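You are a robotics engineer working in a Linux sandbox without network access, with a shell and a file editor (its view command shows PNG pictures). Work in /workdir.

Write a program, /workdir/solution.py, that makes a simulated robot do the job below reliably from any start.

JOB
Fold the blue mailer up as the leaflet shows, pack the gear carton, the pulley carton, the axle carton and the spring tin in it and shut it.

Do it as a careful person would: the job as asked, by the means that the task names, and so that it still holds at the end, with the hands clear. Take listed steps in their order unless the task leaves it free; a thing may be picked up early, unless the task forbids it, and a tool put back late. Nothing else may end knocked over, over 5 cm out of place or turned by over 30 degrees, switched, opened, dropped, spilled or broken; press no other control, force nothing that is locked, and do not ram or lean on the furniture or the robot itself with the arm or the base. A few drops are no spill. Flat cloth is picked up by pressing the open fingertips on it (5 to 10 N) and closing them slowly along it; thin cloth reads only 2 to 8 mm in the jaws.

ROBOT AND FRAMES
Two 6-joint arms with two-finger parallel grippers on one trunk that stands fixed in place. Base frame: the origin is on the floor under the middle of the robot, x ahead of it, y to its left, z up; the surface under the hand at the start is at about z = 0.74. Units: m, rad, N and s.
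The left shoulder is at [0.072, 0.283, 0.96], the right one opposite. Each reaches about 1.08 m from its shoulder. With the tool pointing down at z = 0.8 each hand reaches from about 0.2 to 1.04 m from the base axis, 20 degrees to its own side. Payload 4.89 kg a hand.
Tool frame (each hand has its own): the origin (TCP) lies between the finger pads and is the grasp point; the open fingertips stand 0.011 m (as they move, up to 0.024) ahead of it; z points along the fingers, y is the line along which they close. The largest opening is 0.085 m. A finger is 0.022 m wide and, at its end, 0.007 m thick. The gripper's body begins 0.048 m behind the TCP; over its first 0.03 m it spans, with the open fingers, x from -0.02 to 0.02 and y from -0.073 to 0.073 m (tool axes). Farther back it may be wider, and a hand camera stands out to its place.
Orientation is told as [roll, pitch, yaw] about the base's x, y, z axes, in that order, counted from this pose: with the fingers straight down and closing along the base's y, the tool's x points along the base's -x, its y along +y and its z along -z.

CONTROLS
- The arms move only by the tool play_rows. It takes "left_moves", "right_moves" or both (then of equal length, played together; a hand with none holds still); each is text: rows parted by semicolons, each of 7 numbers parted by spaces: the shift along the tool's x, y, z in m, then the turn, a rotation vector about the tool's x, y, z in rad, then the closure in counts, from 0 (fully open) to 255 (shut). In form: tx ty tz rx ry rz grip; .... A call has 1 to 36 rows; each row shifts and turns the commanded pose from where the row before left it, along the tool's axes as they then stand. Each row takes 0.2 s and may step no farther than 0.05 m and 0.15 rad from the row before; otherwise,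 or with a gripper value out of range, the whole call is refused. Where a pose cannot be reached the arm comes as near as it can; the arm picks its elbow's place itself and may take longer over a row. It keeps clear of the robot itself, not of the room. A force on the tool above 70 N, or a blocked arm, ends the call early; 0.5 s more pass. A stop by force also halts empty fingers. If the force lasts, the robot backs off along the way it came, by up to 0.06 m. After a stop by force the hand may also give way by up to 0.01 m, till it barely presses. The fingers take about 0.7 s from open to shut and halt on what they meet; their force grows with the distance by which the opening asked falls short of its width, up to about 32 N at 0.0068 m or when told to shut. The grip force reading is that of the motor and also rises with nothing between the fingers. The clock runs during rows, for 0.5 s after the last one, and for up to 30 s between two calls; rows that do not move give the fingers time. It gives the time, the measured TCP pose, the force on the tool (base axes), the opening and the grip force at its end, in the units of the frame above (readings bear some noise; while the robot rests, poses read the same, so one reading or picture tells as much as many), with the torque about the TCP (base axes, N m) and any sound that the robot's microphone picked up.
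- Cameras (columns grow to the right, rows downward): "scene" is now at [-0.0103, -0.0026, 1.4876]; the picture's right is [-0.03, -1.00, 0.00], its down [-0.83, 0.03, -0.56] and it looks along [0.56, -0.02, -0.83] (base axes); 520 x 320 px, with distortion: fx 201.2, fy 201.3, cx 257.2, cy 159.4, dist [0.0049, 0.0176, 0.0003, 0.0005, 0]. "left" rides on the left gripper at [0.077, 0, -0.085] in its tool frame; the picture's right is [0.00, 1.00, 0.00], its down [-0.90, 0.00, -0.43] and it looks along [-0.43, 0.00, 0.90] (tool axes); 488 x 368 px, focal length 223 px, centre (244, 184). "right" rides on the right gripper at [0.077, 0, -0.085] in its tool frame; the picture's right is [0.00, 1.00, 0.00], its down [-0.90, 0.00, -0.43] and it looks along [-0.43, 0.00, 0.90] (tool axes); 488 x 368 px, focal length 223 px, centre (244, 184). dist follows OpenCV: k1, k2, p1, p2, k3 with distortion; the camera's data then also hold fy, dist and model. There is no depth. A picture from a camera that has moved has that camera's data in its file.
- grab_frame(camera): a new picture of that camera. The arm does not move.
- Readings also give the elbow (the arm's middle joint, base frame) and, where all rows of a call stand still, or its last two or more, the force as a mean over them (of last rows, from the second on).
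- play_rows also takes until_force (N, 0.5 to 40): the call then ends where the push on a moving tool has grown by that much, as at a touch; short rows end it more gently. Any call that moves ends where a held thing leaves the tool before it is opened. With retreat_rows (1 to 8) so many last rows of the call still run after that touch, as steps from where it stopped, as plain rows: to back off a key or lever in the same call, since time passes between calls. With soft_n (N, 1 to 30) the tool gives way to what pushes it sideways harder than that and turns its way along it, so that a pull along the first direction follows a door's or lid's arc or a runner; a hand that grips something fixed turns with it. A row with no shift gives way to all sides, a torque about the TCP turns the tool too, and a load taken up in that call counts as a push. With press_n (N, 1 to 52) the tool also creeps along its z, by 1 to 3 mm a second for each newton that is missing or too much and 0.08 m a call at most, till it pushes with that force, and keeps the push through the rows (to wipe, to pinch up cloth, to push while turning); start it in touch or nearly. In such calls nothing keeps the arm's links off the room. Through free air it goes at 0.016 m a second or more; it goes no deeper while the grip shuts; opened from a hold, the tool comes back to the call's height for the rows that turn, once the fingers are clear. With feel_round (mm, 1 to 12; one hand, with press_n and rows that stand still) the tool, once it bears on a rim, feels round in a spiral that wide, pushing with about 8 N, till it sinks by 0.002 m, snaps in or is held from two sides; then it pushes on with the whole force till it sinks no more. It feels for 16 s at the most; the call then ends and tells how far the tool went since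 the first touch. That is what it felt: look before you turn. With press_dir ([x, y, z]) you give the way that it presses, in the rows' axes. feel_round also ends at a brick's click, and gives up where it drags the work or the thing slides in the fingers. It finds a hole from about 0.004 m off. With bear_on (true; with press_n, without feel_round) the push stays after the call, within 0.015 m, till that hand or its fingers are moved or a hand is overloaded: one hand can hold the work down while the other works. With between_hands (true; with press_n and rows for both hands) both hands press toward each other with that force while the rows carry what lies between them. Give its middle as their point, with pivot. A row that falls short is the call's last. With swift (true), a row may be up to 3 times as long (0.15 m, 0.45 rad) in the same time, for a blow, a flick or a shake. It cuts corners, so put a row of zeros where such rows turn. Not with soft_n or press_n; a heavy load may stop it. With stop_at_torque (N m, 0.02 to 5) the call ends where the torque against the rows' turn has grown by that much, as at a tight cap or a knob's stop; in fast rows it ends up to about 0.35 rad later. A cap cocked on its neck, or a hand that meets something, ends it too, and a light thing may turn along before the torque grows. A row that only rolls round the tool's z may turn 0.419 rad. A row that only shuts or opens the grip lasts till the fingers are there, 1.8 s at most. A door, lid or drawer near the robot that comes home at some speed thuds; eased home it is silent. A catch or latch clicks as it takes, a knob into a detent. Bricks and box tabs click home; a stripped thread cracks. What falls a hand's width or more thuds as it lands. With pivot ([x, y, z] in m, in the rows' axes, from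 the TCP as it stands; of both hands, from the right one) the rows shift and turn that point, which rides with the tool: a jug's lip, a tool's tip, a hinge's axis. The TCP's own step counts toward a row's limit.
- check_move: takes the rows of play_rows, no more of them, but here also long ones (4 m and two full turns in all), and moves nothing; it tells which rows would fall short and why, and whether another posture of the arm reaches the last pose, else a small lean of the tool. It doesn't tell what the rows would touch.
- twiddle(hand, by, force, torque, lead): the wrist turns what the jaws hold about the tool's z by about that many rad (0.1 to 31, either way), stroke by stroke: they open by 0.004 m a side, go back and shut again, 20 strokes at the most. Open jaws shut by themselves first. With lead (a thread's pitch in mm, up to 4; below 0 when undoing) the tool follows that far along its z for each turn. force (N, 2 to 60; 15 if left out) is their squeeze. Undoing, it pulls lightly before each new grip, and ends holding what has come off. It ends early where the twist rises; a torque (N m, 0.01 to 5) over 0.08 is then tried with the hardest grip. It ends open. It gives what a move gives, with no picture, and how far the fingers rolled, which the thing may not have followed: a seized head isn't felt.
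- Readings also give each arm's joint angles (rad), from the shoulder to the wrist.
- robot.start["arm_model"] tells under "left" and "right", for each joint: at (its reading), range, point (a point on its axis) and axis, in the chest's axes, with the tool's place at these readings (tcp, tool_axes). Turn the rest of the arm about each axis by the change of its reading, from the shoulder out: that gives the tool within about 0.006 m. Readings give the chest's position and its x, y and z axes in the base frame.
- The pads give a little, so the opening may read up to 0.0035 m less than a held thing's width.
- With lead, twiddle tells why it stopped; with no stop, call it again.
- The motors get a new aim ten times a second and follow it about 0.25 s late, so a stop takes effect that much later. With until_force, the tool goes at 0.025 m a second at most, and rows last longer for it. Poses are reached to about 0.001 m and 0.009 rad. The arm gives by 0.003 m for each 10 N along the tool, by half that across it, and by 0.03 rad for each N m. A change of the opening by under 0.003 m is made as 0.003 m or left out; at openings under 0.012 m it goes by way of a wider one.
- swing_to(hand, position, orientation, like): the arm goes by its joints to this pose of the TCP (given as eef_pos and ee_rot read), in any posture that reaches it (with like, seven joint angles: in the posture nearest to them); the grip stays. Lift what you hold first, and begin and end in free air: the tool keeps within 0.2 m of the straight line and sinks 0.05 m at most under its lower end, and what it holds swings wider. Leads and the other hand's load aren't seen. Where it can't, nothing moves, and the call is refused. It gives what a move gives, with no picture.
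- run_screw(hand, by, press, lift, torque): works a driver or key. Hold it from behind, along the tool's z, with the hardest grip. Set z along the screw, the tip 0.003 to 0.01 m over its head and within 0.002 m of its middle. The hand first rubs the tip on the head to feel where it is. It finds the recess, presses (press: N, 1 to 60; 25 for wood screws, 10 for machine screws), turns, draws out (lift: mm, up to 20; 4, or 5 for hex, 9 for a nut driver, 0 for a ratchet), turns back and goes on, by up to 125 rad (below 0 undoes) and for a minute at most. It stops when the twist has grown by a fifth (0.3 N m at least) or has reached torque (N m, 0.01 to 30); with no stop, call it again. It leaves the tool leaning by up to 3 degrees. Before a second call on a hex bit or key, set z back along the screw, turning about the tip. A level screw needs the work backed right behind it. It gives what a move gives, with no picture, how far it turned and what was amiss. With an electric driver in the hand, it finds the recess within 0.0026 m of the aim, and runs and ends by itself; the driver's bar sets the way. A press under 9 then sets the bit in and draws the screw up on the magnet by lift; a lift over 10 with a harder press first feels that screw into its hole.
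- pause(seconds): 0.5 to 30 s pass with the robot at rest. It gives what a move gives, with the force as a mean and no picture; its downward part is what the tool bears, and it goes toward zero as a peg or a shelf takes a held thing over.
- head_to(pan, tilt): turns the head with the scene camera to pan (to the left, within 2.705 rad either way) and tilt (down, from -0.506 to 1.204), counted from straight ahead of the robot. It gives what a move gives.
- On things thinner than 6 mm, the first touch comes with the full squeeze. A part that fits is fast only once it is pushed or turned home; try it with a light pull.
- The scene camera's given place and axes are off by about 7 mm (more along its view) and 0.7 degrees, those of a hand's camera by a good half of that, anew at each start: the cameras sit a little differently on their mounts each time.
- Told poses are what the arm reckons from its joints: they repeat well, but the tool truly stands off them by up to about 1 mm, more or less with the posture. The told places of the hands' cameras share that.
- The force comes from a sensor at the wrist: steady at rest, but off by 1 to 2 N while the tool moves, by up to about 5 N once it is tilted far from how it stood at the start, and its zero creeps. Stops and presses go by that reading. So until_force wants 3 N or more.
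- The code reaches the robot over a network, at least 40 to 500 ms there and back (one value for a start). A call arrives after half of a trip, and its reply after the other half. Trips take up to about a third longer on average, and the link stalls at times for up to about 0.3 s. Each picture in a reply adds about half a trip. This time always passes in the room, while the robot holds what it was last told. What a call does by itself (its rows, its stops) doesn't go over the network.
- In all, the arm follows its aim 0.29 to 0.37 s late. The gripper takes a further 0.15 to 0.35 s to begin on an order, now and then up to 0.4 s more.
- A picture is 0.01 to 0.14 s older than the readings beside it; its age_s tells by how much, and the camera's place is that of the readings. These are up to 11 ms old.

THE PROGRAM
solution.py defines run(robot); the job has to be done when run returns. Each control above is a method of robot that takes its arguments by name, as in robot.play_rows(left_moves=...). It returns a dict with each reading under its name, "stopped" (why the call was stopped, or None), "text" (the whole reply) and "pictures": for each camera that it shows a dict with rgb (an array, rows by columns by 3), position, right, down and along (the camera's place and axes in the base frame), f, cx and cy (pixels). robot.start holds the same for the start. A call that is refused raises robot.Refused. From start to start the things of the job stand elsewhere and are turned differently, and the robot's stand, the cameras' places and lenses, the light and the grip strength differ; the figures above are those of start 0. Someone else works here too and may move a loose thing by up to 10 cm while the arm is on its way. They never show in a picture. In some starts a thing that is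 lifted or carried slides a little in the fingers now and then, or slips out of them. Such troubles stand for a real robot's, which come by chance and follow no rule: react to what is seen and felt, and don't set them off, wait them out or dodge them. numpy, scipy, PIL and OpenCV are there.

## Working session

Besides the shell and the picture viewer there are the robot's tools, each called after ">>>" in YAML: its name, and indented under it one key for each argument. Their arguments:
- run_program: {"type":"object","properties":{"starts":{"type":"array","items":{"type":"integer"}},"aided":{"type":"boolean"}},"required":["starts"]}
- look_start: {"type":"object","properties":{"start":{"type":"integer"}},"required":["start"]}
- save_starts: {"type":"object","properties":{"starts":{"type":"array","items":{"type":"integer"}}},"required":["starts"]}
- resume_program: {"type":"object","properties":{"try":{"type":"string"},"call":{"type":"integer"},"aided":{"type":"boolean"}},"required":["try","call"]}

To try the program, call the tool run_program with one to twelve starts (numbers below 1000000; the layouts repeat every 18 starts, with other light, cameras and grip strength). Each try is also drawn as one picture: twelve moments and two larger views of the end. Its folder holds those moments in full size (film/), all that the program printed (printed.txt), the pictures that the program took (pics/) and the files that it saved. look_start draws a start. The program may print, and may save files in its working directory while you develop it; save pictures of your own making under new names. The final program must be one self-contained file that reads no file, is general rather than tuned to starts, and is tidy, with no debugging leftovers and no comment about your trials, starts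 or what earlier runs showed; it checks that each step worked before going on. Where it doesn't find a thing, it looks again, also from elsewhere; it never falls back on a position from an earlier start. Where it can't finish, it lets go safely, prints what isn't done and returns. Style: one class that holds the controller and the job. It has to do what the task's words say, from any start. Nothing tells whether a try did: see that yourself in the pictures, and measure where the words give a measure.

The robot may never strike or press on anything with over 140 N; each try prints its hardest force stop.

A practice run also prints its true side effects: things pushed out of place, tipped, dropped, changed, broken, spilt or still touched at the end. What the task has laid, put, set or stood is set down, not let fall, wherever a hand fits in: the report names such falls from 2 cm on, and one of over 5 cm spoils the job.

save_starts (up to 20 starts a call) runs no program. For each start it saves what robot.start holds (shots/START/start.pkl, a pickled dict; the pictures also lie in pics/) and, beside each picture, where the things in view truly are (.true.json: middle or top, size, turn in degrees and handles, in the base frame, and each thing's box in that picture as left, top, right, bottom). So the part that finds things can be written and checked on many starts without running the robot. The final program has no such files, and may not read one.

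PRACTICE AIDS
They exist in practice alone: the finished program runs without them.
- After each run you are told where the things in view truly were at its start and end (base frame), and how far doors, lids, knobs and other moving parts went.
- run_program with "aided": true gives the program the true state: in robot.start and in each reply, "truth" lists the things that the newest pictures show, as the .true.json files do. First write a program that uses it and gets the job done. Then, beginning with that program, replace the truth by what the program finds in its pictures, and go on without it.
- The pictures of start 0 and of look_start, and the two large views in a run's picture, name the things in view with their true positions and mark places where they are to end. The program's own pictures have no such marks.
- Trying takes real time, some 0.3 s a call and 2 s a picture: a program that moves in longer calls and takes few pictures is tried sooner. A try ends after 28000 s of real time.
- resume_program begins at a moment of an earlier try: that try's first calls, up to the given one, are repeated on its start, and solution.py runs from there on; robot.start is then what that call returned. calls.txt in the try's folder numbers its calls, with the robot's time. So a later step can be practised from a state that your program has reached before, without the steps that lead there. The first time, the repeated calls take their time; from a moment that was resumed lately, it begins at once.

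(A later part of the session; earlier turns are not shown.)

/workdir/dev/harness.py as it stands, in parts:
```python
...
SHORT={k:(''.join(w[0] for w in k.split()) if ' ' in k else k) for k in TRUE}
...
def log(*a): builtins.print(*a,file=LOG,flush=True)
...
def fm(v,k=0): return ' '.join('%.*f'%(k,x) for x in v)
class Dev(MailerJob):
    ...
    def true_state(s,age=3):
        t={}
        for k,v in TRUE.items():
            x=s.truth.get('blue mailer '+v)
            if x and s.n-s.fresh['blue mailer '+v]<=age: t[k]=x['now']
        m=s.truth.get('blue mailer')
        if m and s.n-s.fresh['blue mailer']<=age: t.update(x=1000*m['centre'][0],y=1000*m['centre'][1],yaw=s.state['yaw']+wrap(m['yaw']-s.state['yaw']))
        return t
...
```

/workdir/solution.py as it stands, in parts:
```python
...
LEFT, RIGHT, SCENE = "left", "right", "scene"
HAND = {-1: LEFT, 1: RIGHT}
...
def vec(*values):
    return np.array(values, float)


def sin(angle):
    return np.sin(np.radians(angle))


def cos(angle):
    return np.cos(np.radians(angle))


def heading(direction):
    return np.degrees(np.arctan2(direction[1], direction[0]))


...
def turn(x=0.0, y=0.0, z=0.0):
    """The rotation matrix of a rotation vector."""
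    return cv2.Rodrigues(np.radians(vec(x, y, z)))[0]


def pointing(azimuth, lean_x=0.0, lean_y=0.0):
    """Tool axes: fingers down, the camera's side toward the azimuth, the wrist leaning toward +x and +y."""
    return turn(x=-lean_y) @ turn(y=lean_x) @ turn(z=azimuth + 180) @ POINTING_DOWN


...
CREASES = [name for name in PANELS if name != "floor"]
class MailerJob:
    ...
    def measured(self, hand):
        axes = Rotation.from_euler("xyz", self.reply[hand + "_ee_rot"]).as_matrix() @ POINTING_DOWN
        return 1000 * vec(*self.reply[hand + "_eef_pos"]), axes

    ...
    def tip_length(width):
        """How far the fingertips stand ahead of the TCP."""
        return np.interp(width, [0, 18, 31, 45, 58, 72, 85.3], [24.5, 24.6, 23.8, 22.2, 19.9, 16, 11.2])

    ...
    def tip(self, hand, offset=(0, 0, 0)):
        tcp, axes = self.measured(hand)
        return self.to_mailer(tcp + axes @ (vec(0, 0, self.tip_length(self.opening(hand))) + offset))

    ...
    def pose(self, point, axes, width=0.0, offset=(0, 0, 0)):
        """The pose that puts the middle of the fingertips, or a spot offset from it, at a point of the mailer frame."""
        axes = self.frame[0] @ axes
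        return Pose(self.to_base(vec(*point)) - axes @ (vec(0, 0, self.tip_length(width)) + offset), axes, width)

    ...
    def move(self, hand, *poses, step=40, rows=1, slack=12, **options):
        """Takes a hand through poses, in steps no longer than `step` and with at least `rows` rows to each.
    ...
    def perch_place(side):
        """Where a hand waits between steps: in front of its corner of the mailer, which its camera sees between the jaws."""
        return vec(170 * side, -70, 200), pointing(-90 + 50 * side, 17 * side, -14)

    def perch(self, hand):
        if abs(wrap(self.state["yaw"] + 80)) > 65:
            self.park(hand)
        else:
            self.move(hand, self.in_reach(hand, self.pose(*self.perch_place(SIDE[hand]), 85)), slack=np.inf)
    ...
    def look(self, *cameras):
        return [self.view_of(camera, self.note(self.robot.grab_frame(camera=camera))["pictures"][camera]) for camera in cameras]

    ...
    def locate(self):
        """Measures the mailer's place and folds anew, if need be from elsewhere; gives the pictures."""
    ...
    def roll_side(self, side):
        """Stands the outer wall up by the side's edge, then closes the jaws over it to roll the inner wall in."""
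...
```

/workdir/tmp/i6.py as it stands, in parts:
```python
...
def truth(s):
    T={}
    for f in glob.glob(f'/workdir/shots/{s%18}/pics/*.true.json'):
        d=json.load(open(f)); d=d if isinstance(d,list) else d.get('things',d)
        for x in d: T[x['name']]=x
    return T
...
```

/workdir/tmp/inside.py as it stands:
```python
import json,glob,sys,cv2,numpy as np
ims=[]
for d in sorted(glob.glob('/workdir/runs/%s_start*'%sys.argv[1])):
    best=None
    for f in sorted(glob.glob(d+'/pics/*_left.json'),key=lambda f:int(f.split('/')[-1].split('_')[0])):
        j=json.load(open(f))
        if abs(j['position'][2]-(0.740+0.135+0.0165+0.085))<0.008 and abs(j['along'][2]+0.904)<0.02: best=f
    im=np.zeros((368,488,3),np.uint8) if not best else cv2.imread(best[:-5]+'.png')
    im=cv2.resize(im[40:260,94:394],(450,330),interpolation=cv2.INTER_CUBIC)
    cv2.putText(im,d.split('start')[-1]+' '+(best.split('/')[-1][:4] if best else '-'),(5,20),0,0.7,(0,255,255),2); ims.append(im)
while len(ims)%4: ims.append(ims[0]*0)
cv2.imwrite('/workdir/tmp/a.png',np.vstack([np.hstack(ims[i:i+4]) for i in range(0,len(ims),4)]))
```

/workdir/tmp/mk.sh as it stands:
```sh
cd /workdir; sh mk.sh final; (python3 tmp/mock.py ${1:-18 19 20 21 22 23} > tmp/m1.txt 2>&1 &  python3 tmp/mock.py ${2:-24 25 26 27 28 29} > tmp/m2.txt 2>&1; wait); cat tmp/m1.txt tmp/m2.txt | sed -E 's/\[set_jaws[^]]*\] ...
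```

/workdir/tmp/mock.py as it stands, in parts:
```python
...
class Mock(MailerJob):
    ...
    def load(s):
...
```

View /workdir/tmp/a.png

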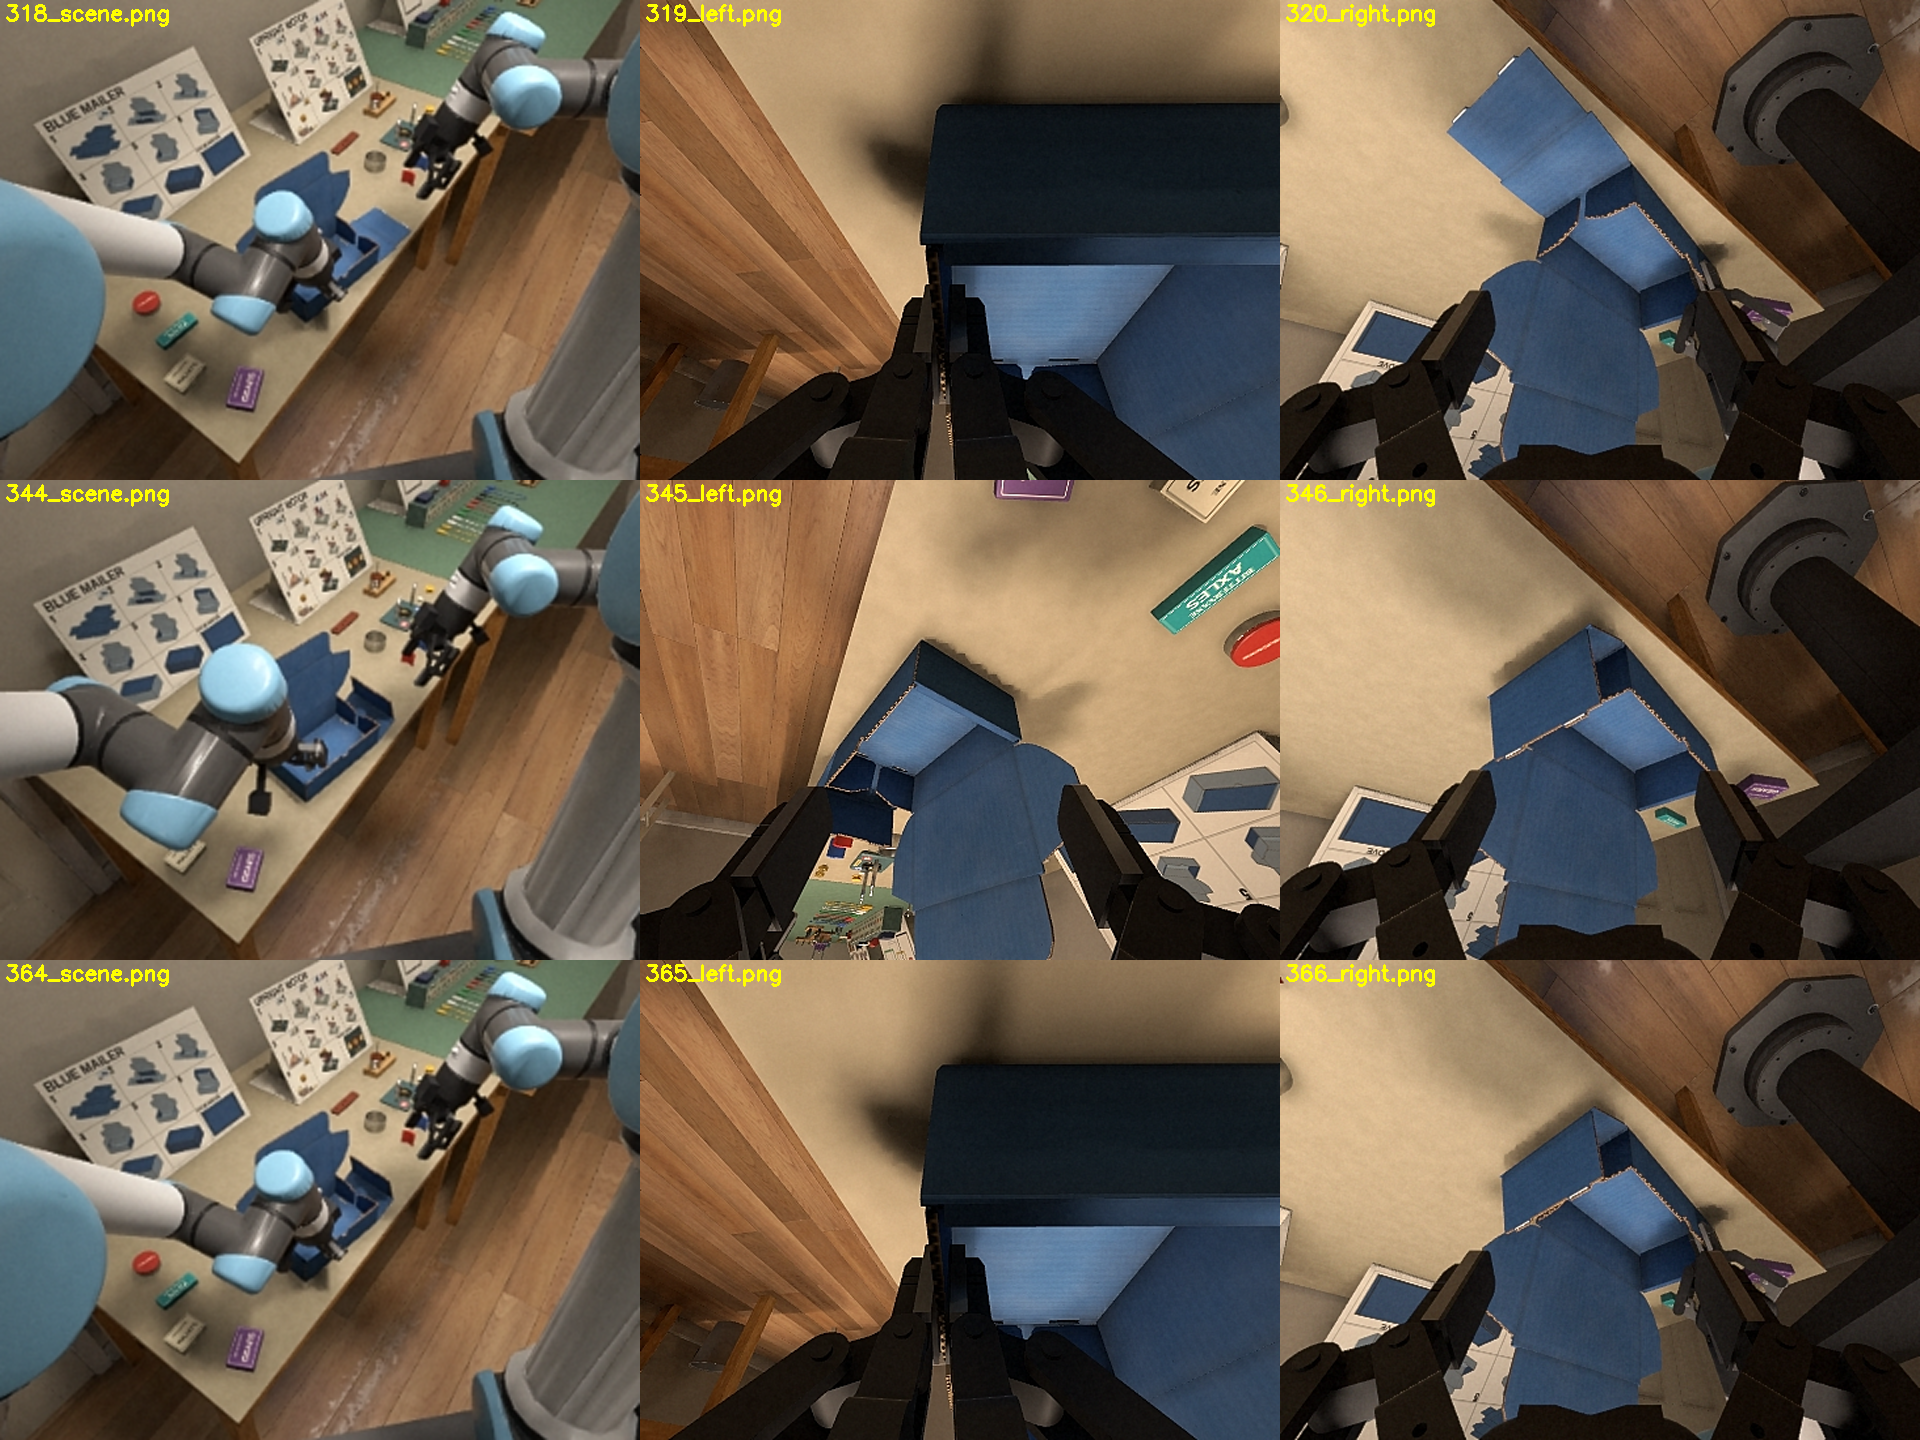

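```bash
cd /workdir; cat dev/exp_roll.py; cat mk.sh; ls runs | grep -E "_start(9|27|45|63|81|99|117|135)$"; ls runs/047_start99 | head -40 | tr '\n' ' '; grep -n "roll_side R" runs/047_start99/log.txt | cut -c1-140 | head -50
```

```text
def run(robot):
    J=Dev(robot); d,n=EXP[round(1000*robot.start['time']/1000)>550]
    c=pickle.load(open(f'/workdir/runs/{d}/ck10.pkl','rb')); robot.start.update(c['start'])
    for k in('table','items','table_colour'): setattr(J,k,c[k])
    J.state=pickle.load(open(f'/workdir/runs/{d}/trk{n:04d}.pkl','rb'))['after']; J.holds={LEFT:30}; J.stage='right side'; J.n=n
    J.goal[RIGHT]=J.goal[RIGHT]._replace(width=85); J.goal[LEFT]=J.goal[LEFT]._replace(width=0); Dev.WATCH=('roll_side',); J.look(SCENE,LEFT,RIGHT)
    try: BODY(J)
    except RuntimeError as e: log('ERR',e)
    J.look(SCENE,LEFT,RIGHT); log('END',{SHORT.get(k,k):round(v) for k,v in J.true_state().items()})
EXP={True:('041_start57',298),False:('041_start70',246)}
DEEP=7.0
def BODY(J):
    J.roll_side(1); J.perch(RIGHT); J.locate()
# mk.sh [dev settings...]: final build with no args = "final"
cd /workdir; cat src/a_head.py src/b_control.py src/c_vision.py src/d_plan.py src/e_fold.py src/f_pack.py src/g_job.py > solution.py
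if [ "$1" != final ]; then cat dev/harness.py >> solution.py; for a in "$@"; do echo "Dev.$a" >> solution.py; done; fi
python3 -m py_compile solution.py && echo built
034_start27
041_start63
047_start99
calls.txt ck00.pkl ck01.pkl ck02.pkl ck03.pkl ck04.pkl ck05.pkl ck06.pkl ck07.pkl ck08.pkl ck09.pkl ck10.pkl ck11.pkl ck12.pkl ck13.pkl ck14.pkl ck15.pkl ck16.pkl ck17.pkl ck18.pkl ck19.pkl film film.png itm0390_g.pkl itm0392_g.pkl itm0409_g.pkl itm0419_g.pkl itm0423_p.pkl itm0425_p.pkl itm0443_g.pkl itm0443_p.pkl itm0453_g.pkl itm0453_p.pkl itm0457_a.pkl itm0459_a.pkl itm0477_a.pkl itm0477_g.pkl itm0477_p.pkl itm0487_a.pkl itm0487_g.pkl 226:#278 roll_side R 261.2 0.1 130.2 e 0.6 0.1 0.2 F -0 -2 -1 w0 o -7 -3 29 
232:#284 roll_side R 219.7 -0.0 56.4 e 1.6 -0.0 -0.2 F 4 -1 1 w0 o -4 -2 30 
233:#286 roll_side R 253.3 0.1 3.6 e 0.8 0.1 -0.4 F -1 -1 -0 w0 o -5 -1 30 
234:#287 roll_side R 69.5 0.5 82.2 e 0.2 0.5 -0.1 F 0 -1 1 w0 o -4 -2 29 
235:#288 roll_side R 88.1 0.2 83.6 e -0.7 0.2 -0.5 F -1 -1 1 w71 o -3 -1 28 
236:#289 roll_side R 83.7 0.3 68.7 e -0.2 0.3 -0.6 F 0 -1 1 w68 o -3 -1 28 
237:#290 roll_side R 84.1 0.2 55.1 e -0.2 0.2 0.2 F -0 -1 1 w68 o -3 -0 29 
238:#291 roll_side R 84.8 0.3 40.9 e -0.3 0.2 -0.0 F 0 -0 2 w60 o -3 -0 29 
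239:#292 roll_side R 85.9 0.6 32.1 e -1.1 0.6 1.3 F -0 -1 3 w51 o -3 -0 29 stopped in row 6 (right hand): the held thing left the tool; the 
240:#293 roll_side R 87.4 0.4 31.6 e 0.4 0.4 0.7 F -2 -1 1 w51 o -2 -0 30 
241:#294 roll_side R 89.1 -0.1 19.7 e 0.6 -0.0 0.1 F -1 -2 2 w43 o -2 -1 29 
242:#295 roll_side R 91.7 0.2 13.4 e 0.5 0.3 0.5 F -1 -2 1 w38 o -1 0 28 stopped in row 6 (right hand): the held thing left the tool; the co
243:#296 roll_side R 91.6 0.3 13.3 e 0.4 0.3 0.4 F 0 -0 2 w38 o -1 -0 28 
244:#297 roll_side R 94.6 0.3 8.2 e 0.7 0.2 0.7 F 2 -2 0 w32 o -4 -0 30 
245:#298 roll_side R 98.4 0.3 8.6 e -0.1 0.2 1.4 F -2 -2 5 w25 o -3 -0 28 
246:#299 roll_side R 100.8 0.6 8.7 e -0.3 0.6 1.6 F -1 -3 7 w20 o -3 -0 29 
247:#300 roll_side R 103.7 0.6 8.6 e -0.2 0.5 1.6 F 0 -2 6 w14 o -2 -0 27 
248:#301 roll_side R 106.0 0.8 8.5 e 1.2 0.8 1.6 F 4 -2 6 w9 o -0 -2 29 
249:#302 roll_side R 104.1 0.5 6.7 e -0.4 0.5 -0.3 F -0 -1 -0 w30 o -0 -2 29 
250:#303 roll_side R 103.9 0.1 109.6 e -0.5 -0.0 -0.4 F -0 -1 -0 w30 o -0 -1 29 
251:#304 roll_side R 100.8 0.2 75.7 e -0.1 0.2 -0.3 F -1 -1 -0 w0 o -1 -1 28 
254:#306 roll_side R 100.3 0.6 63.4 e -0.7 0.5 7.0 F -5 -5 20 w0 o -1 0 28 
```

```bash
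cd /workdir; sed -n 1,260p src/c_vision.py
```

```text
    # ---------------------------------------------------------------- pictures

    def model_card(self):
        """Each panel as a convex slab (its planes, and which of them are blue), and points along the borders of its faces."""
        self.slabs, points, tangents, owners = [], [], [], []
        for index, (name, (*_, outline)) in enumerate(PANELS.items()):
            corners = [(x, y, z) for x, y in outline for z in (0, CARD)]
            planes = np.unique(ConvexHull(corners).equations.round(6), axis=0)
            blue = abs(planes[:, 2]) > 0.9
            for _, point, axis, _ in (PANELS[other] for other in CREASES if name in (other, PANELS[other][0])):
                blue |= (abs(planes[:, :2] @ point + planes[:, 3]) < 0.1) & (abs(planes[:, :2] @ axis) < 1e-3)
            self.slabs.append((planes, blue))
            for a, b in zip(corners, corners[2:] + corners[:2]):
                edge = np.subtract(b, a)
                count = int(np.linalg.norm(edge) / 9)
                points += [a + edge * (i + 0.5) / count for i in range(count)]
                tangents += [unit(edge)] * count
                owners += [index] * count
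        self.border = np.array(points), np.array(tangents), np.array(owners)

    def own_body(self):
        """Balls (x, y, z, radius) that cover both arms."""
        balls = []
        for hand in SIDE:
            (tcp, axes), width = self.measured(hand), self.opening(hand)
            tip, elbow = self.tip_length(width), 1000 * vec(*self.reply[hand + "_elbow"])
            links = [((0, 0, tip - 85), (0, 0, -150), 44), ((0, 0, -150), (0, 0, -242), 55), ((40, 0, -100), (85, 0, -100), 35)]
            for s in (-1, 1):
                knuckle = (0, s * (width / 2 + 9), tip - 40)
                links += [((0, s * (width / 2 + 3), tip - 6), knuckle, 14), (knuckle, (0, s * (width / 4 + 48), tip - 85), 21)]
            links = [(tcp + axes @ a, tcp + axes @ b, radius) for a, b, radius in links]
            links += [(tcp - 242 * axes[:, 2], elbow, 100), (elbow, self.shoulder(hand), 90)]
            balls += [(*centre, radius) for a, b, radius in links for centre in np.linspace(a, b, 8)]
        return np.array(balls)

    def view_of(self, camera, picture):
        """A picture freed of distortion, with its camera and the pixels that the arms leave clear."""
        rgb = np.ascontiguousarray(picture["rgb"])
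        lens = np.array([[picture["f"], 0, picture["cx"]], [0, picture.get("fy", picture["f"]), picture["cy"]], [0, 0, 1]])
        if picture.get("dist") is not None:
            rgb = cv2.undistort(rgb, lens, vec(*picture["dist"]))
        rgb = rgb.astype(np.float32)
        view = {"camera": camera, "rgb": rgb, "lens": lens, "warmth": rgb[..., 0] - 0.4 * rgb[..., 2], "blue": self.blueness(rgb),
                "position": 1000 * vec(*picture["position"]),
                "axes": np.array([picture["right"], picture["down"], picture["along"]]).T}
        rows, columns = rgb.shape[:2]
        origin, rays = self.rays(view, np.dstack(np.meshgrid(np.arange(1.5, columns, 4), np.arange(1.5, rows, 4))))
        balls = self.own_body()
        distance = np.linalg.norm(balls[:, :3] - origin, axis=1)
        balls, distance = balls[distance > balls[:, 3] + 5], distance[distance > balls[:, 3] + 5]
        clear = (rays @ (balls[:, :3] - origin).T < np.sqrt(distance ** 2 - balls[:, 3] ** 2)).all(-1)
        view["clear"] = cv2.resize(clear.astype(np.float32), (columns, rows))
        return view

    def look(self, *cameras):
        return [self.view_of(camera, self.note(self.robot.grab_frame(camera=camera))["pictures"][camera]) for camera in cameras]

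    def eye(self, view, state=None):
        """The camera's place and axes, corrected for how it sits on its mount."""
        error = vec(*[(state or self.state)[view["camera"], i] for i in range(6)])
        return view["position"] + view["axes"] @ error[:3], view["axes"] @ turn(*error[3:])

    def project(self, view, points, state=None):
        origin, axes = self.eye(view, state)
        seen = (points - origin) @ axes @ view["lens"].T
        return np.where(seen[..., 2:] > 20, seen[..., :2] / np.maximum(seen[..., 2:], 20), -1000)

    def rays(self, view, pixels, state=None):
        origin, axes = self.eye(view, state)
        back = axes @ np.linalg.inv(view["lens"])
        return origin, unit(pixels @ back[:, :2].T + back[:, 2])

    @staticmethod
    def sample(image, pixels):
        return cv2.remap(image, pixels.astype(np.float32), None, cv2.INTER_LINEAR)

    def from_above(self, view, image, grid):
        """What the image shows at the points of a grid, and where that is in clear sight."""
        pixels = self.project(view, grid)
        return self.sample(image, pixels), self.sample(view["clear"], pixels) > 0.99

    @staticmethod
    def level_grid(centre, half, cell, height):
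        """A square of points at one height; its rows run along y and its columns along x."""
        steps = np.arange(-half, half + cell / 2, cell)
        x, y = np.meshgrid(centre[0] + steps, centre[1] + steps)
        return np.dstack([x, y, np.full_like(x, height)])

    @staticmethod
    def blueness(rgb):
        """From +1 for the card's blue to -1 for any other colour."""
        red, green, blue = cv2.split(rgb)
        return np.clip(np.minimum((blue - red) / (blue + red + 20) - 0.1, (blue - green) / (blue + green + 20) - 0.02) * 16, -1, 1)

    # ---------------------------------------------------------------- seeing the mailer

    @staticmethod
    def panel_frames(state):
        """Where each panel is: rotations and shifts from the flat blank to the base frame."""
        frames = {"floor": (turn(z=state["yaw"]), vec(state["x"], state["y"], state["z"]))}
        for name in CREASES:
            parent, point, axis, _ = PANELS[name]
            fold, point = turn(*(vec(*axis) * state[name])), vec(*point, CARD / 2)
            axes, origin = frames[parent]
            frames[name] = axes @ fold, origin + axes @ (point - fold @ point)
        return [np.array(part) for part in zip(*frames.values())]

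    def panel_corners(self, state):
        return [np.array([(x, y, CARD / 2) for x, y in outline]) @ axes.T + shift
                for (*_, outline), axes, shift in zip(PANELS.values(), *self.panel_frames(state))]

    def cast(self, view, pixels, state):
        """For each pixel: how far off the card is there, and whether it is blue (its cut edges are brown)."""
        origin, rays = self.rays(view, pixels.reshape(-1, 2), state)
        rays = rays.astype(np.float32).T
        depth, face = np.full(rays.shape[1], np.inf), np.zeros(rays.shape[1], bool)
        for (planes, blue), axes, shift in zip(self.slabs, *self.panel_frames(state)):
            normals = planes[:, :3] @ axes.T
            slope = normals.astype(np.float32) @ rays + 1e-9
            reach = (normals @ (shift - origin) - planes[:, 3]).astype(np.float32)[:, None] / slope
            entries = np.where(slope < 0, reach, 0)
            entry = entries.max(0)
            hit = (entry < np.where(slope > 0, reach, np.inf).min(0)) & (entry < depth)
            depth[hit], face[hit] = entry[hit], blue[entries[:, hit].argmax(0)]
        return depth.reshape(pixels.shape[:-1]), face.reshape(pixels.shape[:-1])

    def border_points(self, state, chosen=slice(None), ahead=0.0):
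        points, tangents, owners = (part[chosen] for part in self.border)
        axes, shifts = self.panel_frames(state)
        return np.einsum("nij,nj->ni", axes[owners], points + ahead * tangents) + shifts[owners]

    def match_borders(self, view, state, search):
        """Slides the model's pattern across each visible border; gives points, normals, found pixels and weights."""
        points = self.border_points(state)
        pixels = self.project(view, points, state)
        normals = unit(self.project(view, self.border_points(state, ahead=1.0), state) - pixels)[:, ::-1] * (1, -1)

        def across(chosen, half):
            return pixels[chosen, None] + np.arange(-half, half + 0.1, 0.5)[:, None] * normals[chosen, None]

        chosen = np.flatnonzero(self.sample(view["clear"], across(slice(None), 5)).min(1) > 0.99)
        depth, face = self.cast(view, across(chosen, 0.25), state)
        in_front = depth.min(1) > np.linalg.norm(points[chosen] - self.eye(view, state)[0], axis=1) - 6
        chosen = chosen[in_front & (face[:, 0] != face[:, 1])]
        if len(chosen) == 0:
            return chosen, np.zeros((0, 2)), np.zeros((0, 2)), np.zeros(0)
        pattern = ndimage.gaussian_filter1d(1.0 - self.cast(view, across(chosen, 4.25), state)[1], 1.8, axis=1, mode="nearest")
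        pattern -= pattern.mean(1, keepdims=True)
        seen = self.sample(view["warmth"], across(chosen, 4.25 + search))
        seen = np.lib.stride_tricks.sliding_window_view(seen, pattern.shape[1], axis=1)
        seen = seen - seen.mean(2, keepdims=True)
        overlap = np.einsum("nsk,nk->ns", seen, unit(pattern))
        likeness = overlap / np.sqrt((seen ** 2).sum(2) + 150)
        offsets = np.arange(-search, search + 0.1, 0.5)
        best = (likeness - 0.1 * (offsets / search) ** 2)[:, 1:-1].argmax(1) + 1
        before, peak, after = (likeness[np.arange(len(best)), best + i] for i in (-1, 0, 1))
        offset = offsets[best] + np.clip(0.25 * (after - before) / np.maximum(2 * peak - before - after, 1e-4), -0.5, 0.5)
        weight = np.clip((peak - 0.6) / 0.3, 0, 1) * np.minimum(np.linalg.norm(pattern, axis=1) / 1.8, 1) ** 2
        return chosen, normals[chosen], pixels[chosen] + offset[:, None] * normals[chosen], weight

    def fit(self, views, state, spreads, searches):
        """Moves the named unknowns, each expected within its spread, till the model lies on the pictures.

        Gives the new state, the share of the borders that agree, and a score for comparing it with other fits.
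        """
        names, spread = list(spreads), vec(*spreads.values())
        state, prior = dict(state), vec(*[state[name] for name in names])
        for search in searches:
            matches = [self.match_borders(view, state, search) for view in views]
            weight = np.concatenate([match[3] for match in matches])

            def misses(trial):
                points = self.border_points(trial)
                return np.concatenate([((self.project(view, points[chosen], trial) - found) * normals).sum(1)
                                       for view, (chosen, normals, found, _) in zip(views, matches)])

            miss, now = misses(state), vec(*[state[name] for name in names])
            slopes = np.array([misses({**state, name: state[name] + 0.01}) - miss for name in names]).T / 0.01
            step = np.zeros(len(names))
            for scale in np.geomspace(search, 0.2 + search / 10, 8):
                trust = 0.5 * weight / (1 + ((miss + slopes @ step) / scale) ** 2) ** 2
                stiffness = slopes.T * trust @ slopes + np.diag(spread ** -2)
                step = np.linalg.solve(stiffness, (prior - now) / spread ** 2 - slopes.T @ (trust * miss))
            state.update(zip(names, now + step))
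        agreed = (weight / (1 + ((miss + slopes @ step) / 1.2) ** 2)).sum()
        return Fit(state, agreed / (len(weight) + 10), agreed - 0.45 * len(weight) + sum(self.blue_area(view, state) for view in views) / 160)

    def blue_area(self, view, state):
        """The area of the model that the picture shows blue, less what it does not; far pictures count less."""
        covered = np.zeros(view["clear"].shape, np.uint8)
        for corners in self.panel_corners(state):
            pixels = self.project(view, corners, state)
            if (pixels > -1000).all():
                cv2.fillConvexPoly(covered, np.int32(pixels * 16), 1, shift=4)
        distance = np.linalg.norm(view["position"] - self.frame[1])
        return (covered * view["clear"] * view["blue"]).sum() * distance * min(distance, 350) / view["lens"][0, 0] ** 2

    def card_point(self, name, x, y):
        """Where a point of the flat blank is now, in the mailer frame."""
        axes, shift = (part[list(PANELS).index(name)] for part in self.panel_frames(self.state))
        return self.to_mailer(axes @ (x, y, CARD / 2) + shift)

    def silhouette(self, state, grid, eye=None):
        """The cells of a level grid that the card covers, seen from an eye or from straight above."""
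        covered, cell = np.zeros(grid.shape[:2], np.uint8), grid[0, 1, 0] - grid[0, 0, 0]
        for corners in self.panel_corners(state):
            if eye is not None:
                corners = eye + (corners - eye) * (grid[0, 0, 2] - eye[2]) / (corners[:, 2:] - eye[2])
            cv2.fillConvexPoly(covered, np.int32((corners - grid[0, 0])[:, :2] / cell * 16), 1, shift=4)
        return covered > 0

    def search_mailer(self, views, state, yaws):
        """Searches the whole table for the mailer, folded as in a state; gives its place and how well it matches."""
        grid = self.level_grid((500, 0), 1000, 6, self.state["z"] + CARD)
        window = self.level_grid((state["x"], state["y"]), 396, 6, self.state["z"] + CARD)
        blue, seen = np.array([self.from_above(view, view["blue"], grid) for view in views]).swapaxes(0, 1)
        blue = (blue * seen).sum(0) / np.maximum(seen.sum(0), 1)
        found = []
        for yaw in yaws:
            shape = self.silhouette({**state, "yaw": yaw}, window, self.eye(views[0])[0])
            pattern = 3.0 * shape - 2.0 * ndimage.binary_dilation(shape, iterations=5)
            score = cv2.filter2D(blue, -1, pattern / abs(pattern).sum(), borderType=cv2.BORDER_CONSTANT)
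            found.append((score.max(), *grid.reshape(-1, 3)[score.argmax(), :2], yaw))
        return dict(zip(("x", "y", "yaw"), max(found)[1:])), max(found)[0]

    def locate(self):
        """Measures the mailer's place and folds anew, if need be from elsewhere; gives the pictures."""
        for _ in range(2):
            free = [hand for hand in SIDE if hand not in self.holds]
            for hand in free:
                self.settle(hand)
            views = self.look(SCENE, LEFT, RIGHT)
            if self.track(views):
                return views
            for hand in free:
                self.park(hand)
        raise RuntimeError("the mailer was lost from sight")

    def track(self, views):
        """Fits the model, allowing for a step that fell short of what was expected and for a mailer that was moved."""
        spreads = {"x": 8, "y": 8, "yaw": 3, **{name: 8 if name in self.expected else 2.5 for name in CREASES}}
        guesses = [{**self.state, **{name: value + short * (self.state[name] - value) for name, value in self.expected.items()}}
                   for short in np.linspace(0, 1, 7 if self.expected else 1)]
        fits = [self.fit(views, guess, spreads, (8, 5, 3, 2)) for guess in guesses]
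        best = max(fits, key=lambda fit: fit.score + 6 * (fit is fits[0]))
        if best.share < 0.4:
            places = [{}, self.search_mailer(views[:1], best.state, best.state["yaw"] + np.arange(-60, 61, 4))[0]]
            fits = [self.fit(views, {**best.state, **place}, spreads, (20, 14, 9, 6, 3, 2)) for place in places]
            best = max([best, *fits], key=lambda fit: fit.score + 5 * (fit is best))
        if best.share < 0.22:
            return False
        packed = {name: self.item_place(name) for name in self.items if self.in_mailer(name)}
        turned, self.state, self.expected = best.state["yaw"] - self.state["yaw"], best.state, {}
        for name, place in packed.items():
            self.items[name] = vec(*self.to_base(place)[:2], self.items[name][2] + turned)
        return True

    def survey(self):
        """Finds the blank, learns how the cameras sit from views all round it, and maps the table."""
        views = [self.view_of(camera, self.robot.start["pictures"][camera]) for camera in (SCENE, LEFT, RIGHT)]
```

```bash
cd /workdir; cat > dev/exp_153.py <<'EOF'

def setup(robot):
    J=Dev(robot); c=pickle.load(open('/workdir/runs/047_start99/ck10.pkl','rb')); robot.start.update(c['start'])
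    for k in('table','items','table_colour'): setattr(J,k,c[k])
    J.state={k:(0.0 if isinstance(k,tuple) else v) for k,v in c['state'].items()}
    tcp,axes=J.measured(RIGHT); p,A=J.perch_place(1); R=axes@A.T; yaw=heading(R[:,0]); J.state['yaw']=yaw
    o=tcp+axes[:,2]*J.tip_length(85)-turn(z=yaw)@p; J.state.update(x=o[0],y=o[1],z=o[2])
    J.holds={LEFT:30}; J.stage='right side'; J.n=289
    J.goal[RIGHT]=J.goal[RIGHT]._replace(width=85); J.goal[LEFT]=J.goal[LEFT]._replace(width=0)
    J.look(SCENE,LEFT,RIGHT); t=J.true_state(); log('EST',fm([*o,yaw],1),'TRUE',t,J.truth.get('blue mailer'))
    J.state.update({k:v for k,v in t.items() if k in CREASES})
    if t and np.hypot(o[0]-t['x'],o[1]-t['y'])>6: J.state.update(t); J.state['z']=740
    return J
def show(J,tag):
    J.look(SCENE,RIGHT); t=J.true_state(); log('  T',tag,' '.join('%s=%.0f'%(SHORT.get(k,k),v) for k,v in t.items() if not k.startswith('left')))
def run(robot):
    J=setup(robot)
    try: BODY(J)
    except RuntimeError as e: log('ERR',e)
    except Exception: log('CRASH',traceback.format_exc())
    show(J,'END')
def BODY(J):
    play=J.play
    def watched(paths,**o):
        st=play(paths,**o)
        if RIGHT in paths and J.tip(RIGHT)[2]>3 or len(paths.get(RIGHT,[]))>8: show(J,'')
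        return st
    J.play=watched
    J.roll_side(1); J.play=play; J.perch(RIGHT); J.locate()
EOF
sh mk.sh; cat dev/exp_153.py >> solution.py; python3 -m py_compile solution.py
```

```text
built
```

>>> resume_program:
  try: "052_start153"
  call: 289
  aided: true

```text
start 153: the program ran to its end; ended at 700 s after 93 calls; force stops 0; side effects: mailer front is still touched; picture: runs/053_start153/film.png
truly, at the start (base frame, m): blue mailer middle [0.582, -0.135, 0.741], turned -65.0 degrees; gear carton middle [0.333, 0.046, 0.749], turned -19.0 degrees; blue mailer inside top [0.585, -0.133, 0.743], turned -65.0 degrees; pulley carton middle [0.377, 0.149, 0.749], turned -41.0 degrees; axle carton middle [0.468, 0.167, 0.748], turned -50.0 degrees; spring tin middle [0.54, 0.229, 0.749], turned 123.0 degrees; blue mailer right outer wall middle [0.641, -0.261, 0.741], turned to 0.0 degrees (shut 90.0, open 0.0); blue mailer right wall top middle [0.656, -0.293, 0.741], turned to 0.0 degrees (shut 90.0, open 0.0); blue mailer right front ear middle [0.555, -0.293, 0.741], turned to -0.0 degrees (shut 90.0, open 0.0); blue mailer right inner wall middle [0.671, -0.324, 0.741], turned to 0.0 degrees (shut 90.0, open 0.0); blue mailer right back ear middle [0.721, -0.215, 0.741], turned to 0.0 degrees (shut 90.0, open 0.0); door lever middle [0.609, 0.695, 1.021], turned to -0.0 degrees (shut 0.0, open 40.0); blue mailer front wall middle [0.498, -0.174, 0.741], turned to 0.0 degrees (shut 90.0, open 0.0); blue mailer back wall middle [0.666, -0.095, 0.741], turned to -0.0 degrees (shut 90.0, open 0.0); blue mailer right lid wing middle [0.801, -0.164, 0.741], turned to 0.0 degrees (shut 90.0, open 0.0); red magnet middle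 [0.82, -0.402, 0.759], turned -45.0 degrees
truly, at the end (base frame, m): blue mailer middle [0.562, -0.133, 0.742], turned -55.0 degrees; gear carton middle [0.333, 0.046, 0.749], turned -19.0 degrees; blue mailer inside top [0.565, -0.13, 0.743], turned -55.0 degrees; pulley carton middle [0.377, 0.149, 0.749], turned -41.0 degrees; axle carton middle [0.468, 0.167, 0.748], turned -50.0 degrees; spring tin middle [0.54, 0.229, 0.749], turned 123.0 degrees; blue mailer front wall middle [0.512, -0.168, 0.773], turned to 90.0 degrees (shut 90.0, open 0.0); blue mailer left inner wall middle [0.504, -0.05, 0.773], turned to 86.5 degrees (shut 90.0, open 0.0); blue mailer left wall top middle [0.502, -0.046, 0.804], turned to 92.8 degrees (shut 90.0, open 0.0); blue mailer left outer wall middle [0.5, -0.044, 0.773], turned to 89.6 degrees (shut 90.0, open 0.0); blue mailer back wall middle [0.613, -0.097, 0.773], turned to 89.4 degrees (shut 90.0, open 0.0); blue mailer lid middle [0.618, -0.094, 0.864], turned to -5.1 degrees (shut 90.0, open 0.0); blue mailer left lid wing middle [0.549, 0.005, 0.865], turned to 0.2 degrees (shut 90.0, open 0.0); blue mailer right inner wall middle [0.62, -0.216, 0.773], turned to 84.5 degrees (shut 90.0, open 0.0); blue mailer right wall top middle [0.622, -0.219, 0.804], turned to 94.8 degrees (shut 90.0, open 0.0); blue mailer right lid wing middle [0.687, -0.192, 0.865], turned to -0.4 degrees (shut 90.0, open 0.0)
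truly, parts that move: blue mailer right outer wall turns from 90 (shut) to 0 (open) degrees: 0 at the start, 0 to 90.4 on the way, 89.6 at the end; blue mailer right wall top turns from 90 (shut) to 0 (open) degrees: 0 at the start, 0 to 99.2 on the way, 94.8 at the end; blue mailer right front ear turns from 90 (shut) to 0 (open) degrees: -0 at the start, -52.7 to 150.3 on the way, 89.5 at the end; blue mailer right inner wall turns from 90 (shut) to 0 (open) degrees: 0 at the start, -0.1 to 99.3 on the way, 84.5 at the end; blue mailer right back ear turns from 90 (shut) to 0 (open) degrees: 0 at the start, -17.5 to 149.9 on the way, 89.5 at the end; door lever turns from 0 (shut) to 40 (open) degrees: -0 at the start, -0 to -0 on the way, -0 at the end; blue mailer front wall turns from 90 (shut) to 0 (open) degrees: 0 at the start, 0 to 154.8 on the way, 90 at the end; blue mailer back wall turns from 90 (shut) to 0 (open) degrees: -0 at the start, -1.6 to 151.4 on the way, 89.4 at the end
```

```bash
cd /workdir; cut -c1-200 runs/053_start153/log.txt | head -80
```

```text
EST 561.1 -133.1 739.6 -54.9 TRUE {'front': 90.2, 'back': 88.1, 'lid': -5.0, 'left back ear': 89.5, 'left outer wall': 89.6, 'left rim': 92.9, 'left inner wall': 86.5, 'left wing': 0.3, 'right front e
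#293 watched R 259.9 -0.1 130.4 e -0.5 -0.1 0.4 F -0 0 -1 w0 o -6 -1 31 
  T  front=90 back=88 lid=-5 rfe=88 rbe=87 riw=-0 rw=-0 x=561 y=-132 yaw=-55
#296 watched R 250.5 0.4 25.2 e 0.1 0.4 0.2 F 0 1 0 w0 o -6 -1 30 
  T  front=90 back=88 lid=-5 rfe=88 rbe=87 row=0 rr=0 riw=-0 rw=-0 x=561 y=-132 yaw=-55
#299 watched R 250.1 0.9 0.0 e -0.3 0.8 6.0 F -1 1 1 w0 o -6 -0 28 
  T  front=90 back=88 rbe=87 row=0 rr=0 riw=-0 x=561 y=-132 yaw=-55
#302 watched R 245.7 0.1 0.0 e 0.3 0.0 0.5 F 1 1 1 w0 o -4 -1 28 
#303 watched R 245.2 0.1 0.0 e 1.5 0.1 0.5 F 5 -0 2 w0 o -3 -1 29 
#304 watched R 219.2 0.4 56.7 e 1.3 0.3 -0.1 F 4 1 1 w0 o -4 -1 28 
  T  front=90 back=88 rfe=88 rbe=87 row=4 rr=31 riw=17 rw=-0 x=562 y=-132 yaw=-55
#308 watched R 252.3 0.4 4.1 e -0.1 0.3 0.1 F -1 0 0 w0 o -3 -1 29 
  T  front=90 back=88 rfe=88 rbe=87 row=0 rr=13 riw=4 rw=-0 x=562 y=-132 yaw=-55
#311 watched R 68.5 0.4 82.2 e -0.6 0.4 -0.0 F 0 1 1 w0 o -1 0 28 
  T  front=90 back=88 lid=-5 rfe=89 rbe=89 row=88 rr=59 riw=15 rw=-0 x=562 y=-132 yaw=-55
#314 watched R 88.1 0.1 82.9 e -0.8 0.1 -1.2 F -0 0 0 w70 o -1 1 30 
  T  front=90 rfe=90 rbe=90 row=89 rr=63 riw=14 rw=-0 x=562 y=-132 yaw=-55
#317 watched R 83.4 0.7 68.4 e -0.5 0.7 -0.8 F 1 1 1 w67 o -2 0 28 
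  T  front=90 rfe=90 rbe=90 row=90 rr=75 riw=14 rw=-0 x=562 y=-132 yaw=-55
#320 watched R 83.8 0.4 53.5 e -0.5 0.4 -1.4 F -1 1 1 w68 o -2 1 28 
  T  front=90 rfe=90 rbe=90 row=90 rr=89 riw=14 rw=-0 x=562 y=-132 yaw=-55
#323 watched R 84.1 0.3 40.1 e -1.0 0.3 -0.8 F -0 2 2 w60 o -2 1 28 
  T  front=90 rfe=90 rbe=89 row=88 rr=99 riw=20 rw=-0 x=562 y=-132 yaw=-55
#326 watched R 86.1 0.3 29.8 e -0.8 0.2 -0.9 F -1 1 1 w50 o -2 1 31 
  T  front=90 back=88 rfe=90 rbe=89 row=88 rr=99 riw=32 rw=-0 x=562 y=-132 yaw=-55
#329 watched R 88.3 0.5 22.9 e -0.2 0.4 3.2 F 1 1 0 w44 o -2 0 31 stopped in row 5 (right hand): the held thing left the tool; the commanded pose is now the measured one
  T  front=90 back=88 rfe=90 rbe=90 row=89 rr=98 riw=41 x=562 y=-132 yaw=-55
#332 watched R 88.5 -0.4 19.3 e 0.0 -0.3 -0.3 F -1 1 2 w43 o -2 0 29 
  T  front=90 back=88 rfe=90 rbe=90 row=90 rr=98 riw=44 x=562 y=-132 yaw=-55
#335 watched R 91.8 0.1 14.2 e 0.6 0.1 1.5 F 2 2 4 w36 o -1 1 29 
  T  front=90 back=88 rfe=90 rbe=90 row=90 rr=99 riw=53 x=562 y=-132 yaw=-55
#338 watched R 94.3 0.3 8.8 e 0.3 0.3 1.3 F 1 1 3 w32 o -1 1 29 
  T  front=90 back=88 rfe=90 rbe=90 row=90 rr=99 riw=59 x=562 y=-132 yaw=-55
#341 watched R 97.7 0.2 7.9 e -0.9 0.2 0.8 F -1 1 3 w24 o -2 1 28 
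  T  front=90 back=88 rfe=90 rbe=90 row=89 rr=87 riw=78 x=562 y=-132 yaw=-55
#344 watched R 100.8 0.1 7.9 e -0.4 0.2 0.9 F -2 -1 5 w18 o -0 1 27 
  T  front=90 back=88 rfe=90 rbe=90 row=89 rr=76 riw=96 x=562 y=-132 yaw=-55
   ! heard: click, click
#347 watched R 103.0 -0.2 6.1 e -0.9 -0.1 -0.9 F 0 1 -0 w13 o -2 1 28 stopped in row 6 (right hand): the held thing left the tool; the commanded pose is now the measured one
  T  front=90 back=88 rfe=90 rbe=90 row=90 rr=80 riw=99 rw=-0 x=562 y=-132 yaw=-55
#350 watched R 103.2 -0.1 6.4 e -0.7 -0.0 -0.6 F -0 0 -0 w13 o -0 0 28 
  T  front=90 rfe=90 rbe=90 row=90 rr=80 riw=99 rw=-0 x=562 y=-132 yaw=-55
#353 watched R 105.2 0.2 6.8 e 0.6 0.2 -0.2 F 1 2 -0 w9 o -0 0 27 
  T  front=90 rfe=90 rbe=90 row=90 rr=81 riw=99 rw=-0 x=562 y=-132 yaw=-55
#356 watched R 104.3 -0.4 6.8 e -0.2 -0.3 -0.2 F -0 1 -0 w30 o -4 -1 29 
  T  front=90 rfe=90 rbe=90 row=90 rr=81 riw=98 rw=-0 x=562 y=-132 yaw=-55
#359 watched R 104.7 0.2 109.6 e 0.2 0.2 -0.4 F 0 1 -1 w30 o -3 -0 28 
  T  front=90 rfe=90 rbe=90 row=90 rr=81 riw=98 rw=-0 x=562 y=-132 yaw=-55
#362 watched R 100.8 -0.6 75.9 e -0.2 -0.5 -0.1 F -0 1 0 w0 o -2 1 28 
  T  front=90 rfe=90 rbe=90 row=90 rr=81 riw=98 rw=-0 x=562 y=-133 yaw=-55
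#365 watched R 100.5 -0.4 67.2 e -0.5 -0.4 16.2 F 0 1 1 w0 o -1 0 28 
  T  front=90 rfe=90 rbe=90 row=90 rr=81 riw=98 rw=-0 x=562 y=-133 yaw=-55
#368 watched R 100.5 0.1 64.6 e -0.6 0.1 7.9 F -3 -1 20 w0 o -0 1 27 
  T  front=90 rfe=90 rbe=90 row=90 rr=95 riw=84 rw=-0 x=562 y=-133 yaw=-55
#371 watched R 101.6 -0.4 110.7 e 1.2 -0.4 -9.3 F -0 1 -1 w0 o -2 0 29 
  T  front=90 rfe=90 rbe=90 row=90 rr=95 riw=84 rw=-0 x=562 y=-133 yaw=-55
#374 watched R 101.5 -0.0 121.2 e -0.1 0.3 1.2 F -0 0 -1 w0 o -0 1 28 
  T  front=90 rfe=90 rbe=90 row=90 rr=95 riw=84 rw=-0 x=562 y=-133 yaw=-55
#377 perch R 170.0 -69.9 199.8 e 0.0 0.1 -0.3 F -1 1 -1 w85 o -3 1 28 
TRK #380 0.7s sh0.44 @ 564 -130 -55 err 2.0 3.2 -0.1 front=90 back=89 lid=-5 lfe=91? lbe=90? low=90 lr=93 liw=86 rfe=90 rbe=87? row=86? rr=95(-3) riw=84(+2) BAD y 
  T END front=90 back=89 lid=-5 rr=95 riw=84 rw=-0 x=562 y=-133 yaw=-55
```

```bash
cd /workdir; cat > dev/exp_153b.py <<'EOF'

def setup(robot):
    J=Dev(robot); c=pickle.load(open('/workdir/runs/047_start99/ck10.pkl','rb')); robot.start.update(c['start'])
    for k in('table','items','table_colour'): setattr(J,k,c[k])
    J.state={k:(0.0 if isinstance(k,tuple) else v) for k,v in c['state'].items()}
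    tcp,axes=J.measured(RIGHT); A=pointing(-90); R=axes@A.T; yaw=heading(R[:,0]); J.state['yaw']=yaw
    o=tcp+axes[:,2]*J.tip_length(0)-turn(z=yaw)@vec(252.5,0,4); J.state.update(x=o[0],y=o[1],z=o[2])
    J.holds={LEFT:30}; J.stage='right side'; J.n=298
    J.goal[RIGHT]=J.goal[RIGHT]._replace(width=0); J.goal[LEFT]=J.goal[LEFT]._replace(width=0)
    J.look(SCENE,LEFT,RIGHT); t=J.true_state(); log('EST',fm([*o,yaw],1),'TRUE',t,J.truth.get('blue mailer'))
    J.state.update({k:v for k,v in t.items() if k in CREASES})
    return J
def show(J,tag):
    J.look(SCENE,RIGHT); t=J.true_state(); log('  T',tag,' '.join('%s=%.0f'%(SHORT.get(k,k),v) for k,v in t.items() if not k.startswith('left')))
def run(robot):
    J=setup(robot)
    try: BODY(J)
    except RuntimeError as e: log('ERR',e)
    except Exception: log('CRASH',traceback.format_exc())
    show(J,'END')
def BODY(self):
    side=1; hand, axes, inward = HAND[side], pointing(-90), vec(-side, 0, 0)
    facing = np.sign(axes[:, 1] @ inward)
    def chain(outer, rolled, along):
        angles = vec(outer, outer + min(0.7 * rolled, 97), outer + rolled, outer + rolled - 90)
        return vec(108, 1.5) + vec(cos(angles), sin(angles)) @ (63.3, 6.9, along, 1.5)
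    def at(point, face=5.5, depth=0.0, width=0.0):
        return self.pose((side * point[0], 0, point[1] - depth), axes, width, (0, facing * (face + width / 2), 0))
    lift = [(chain(outer, rolled, 61.5), 11.5, 20) for outer, rolled in ((0, 21), (3, 27), (6, 35), (10, 43), (14, 51), (18, 59), (22, 68))]
    lift += [(chain(outer, 70, 51), 11.5, 9.5) for outer in (30, 40, 50)]
    for p in [at(*w) for w in lift]+[at(chain(outer, 72, 40)) for outer in (60, 70, 80, 86, 91)]:
        self.move(hand,p,step=10); show(self,'')
EOF
sh mk.sh; cat dev/exp_153b.py >> solution.py; python3 -m py_compile solution.py
```

```text
built
```

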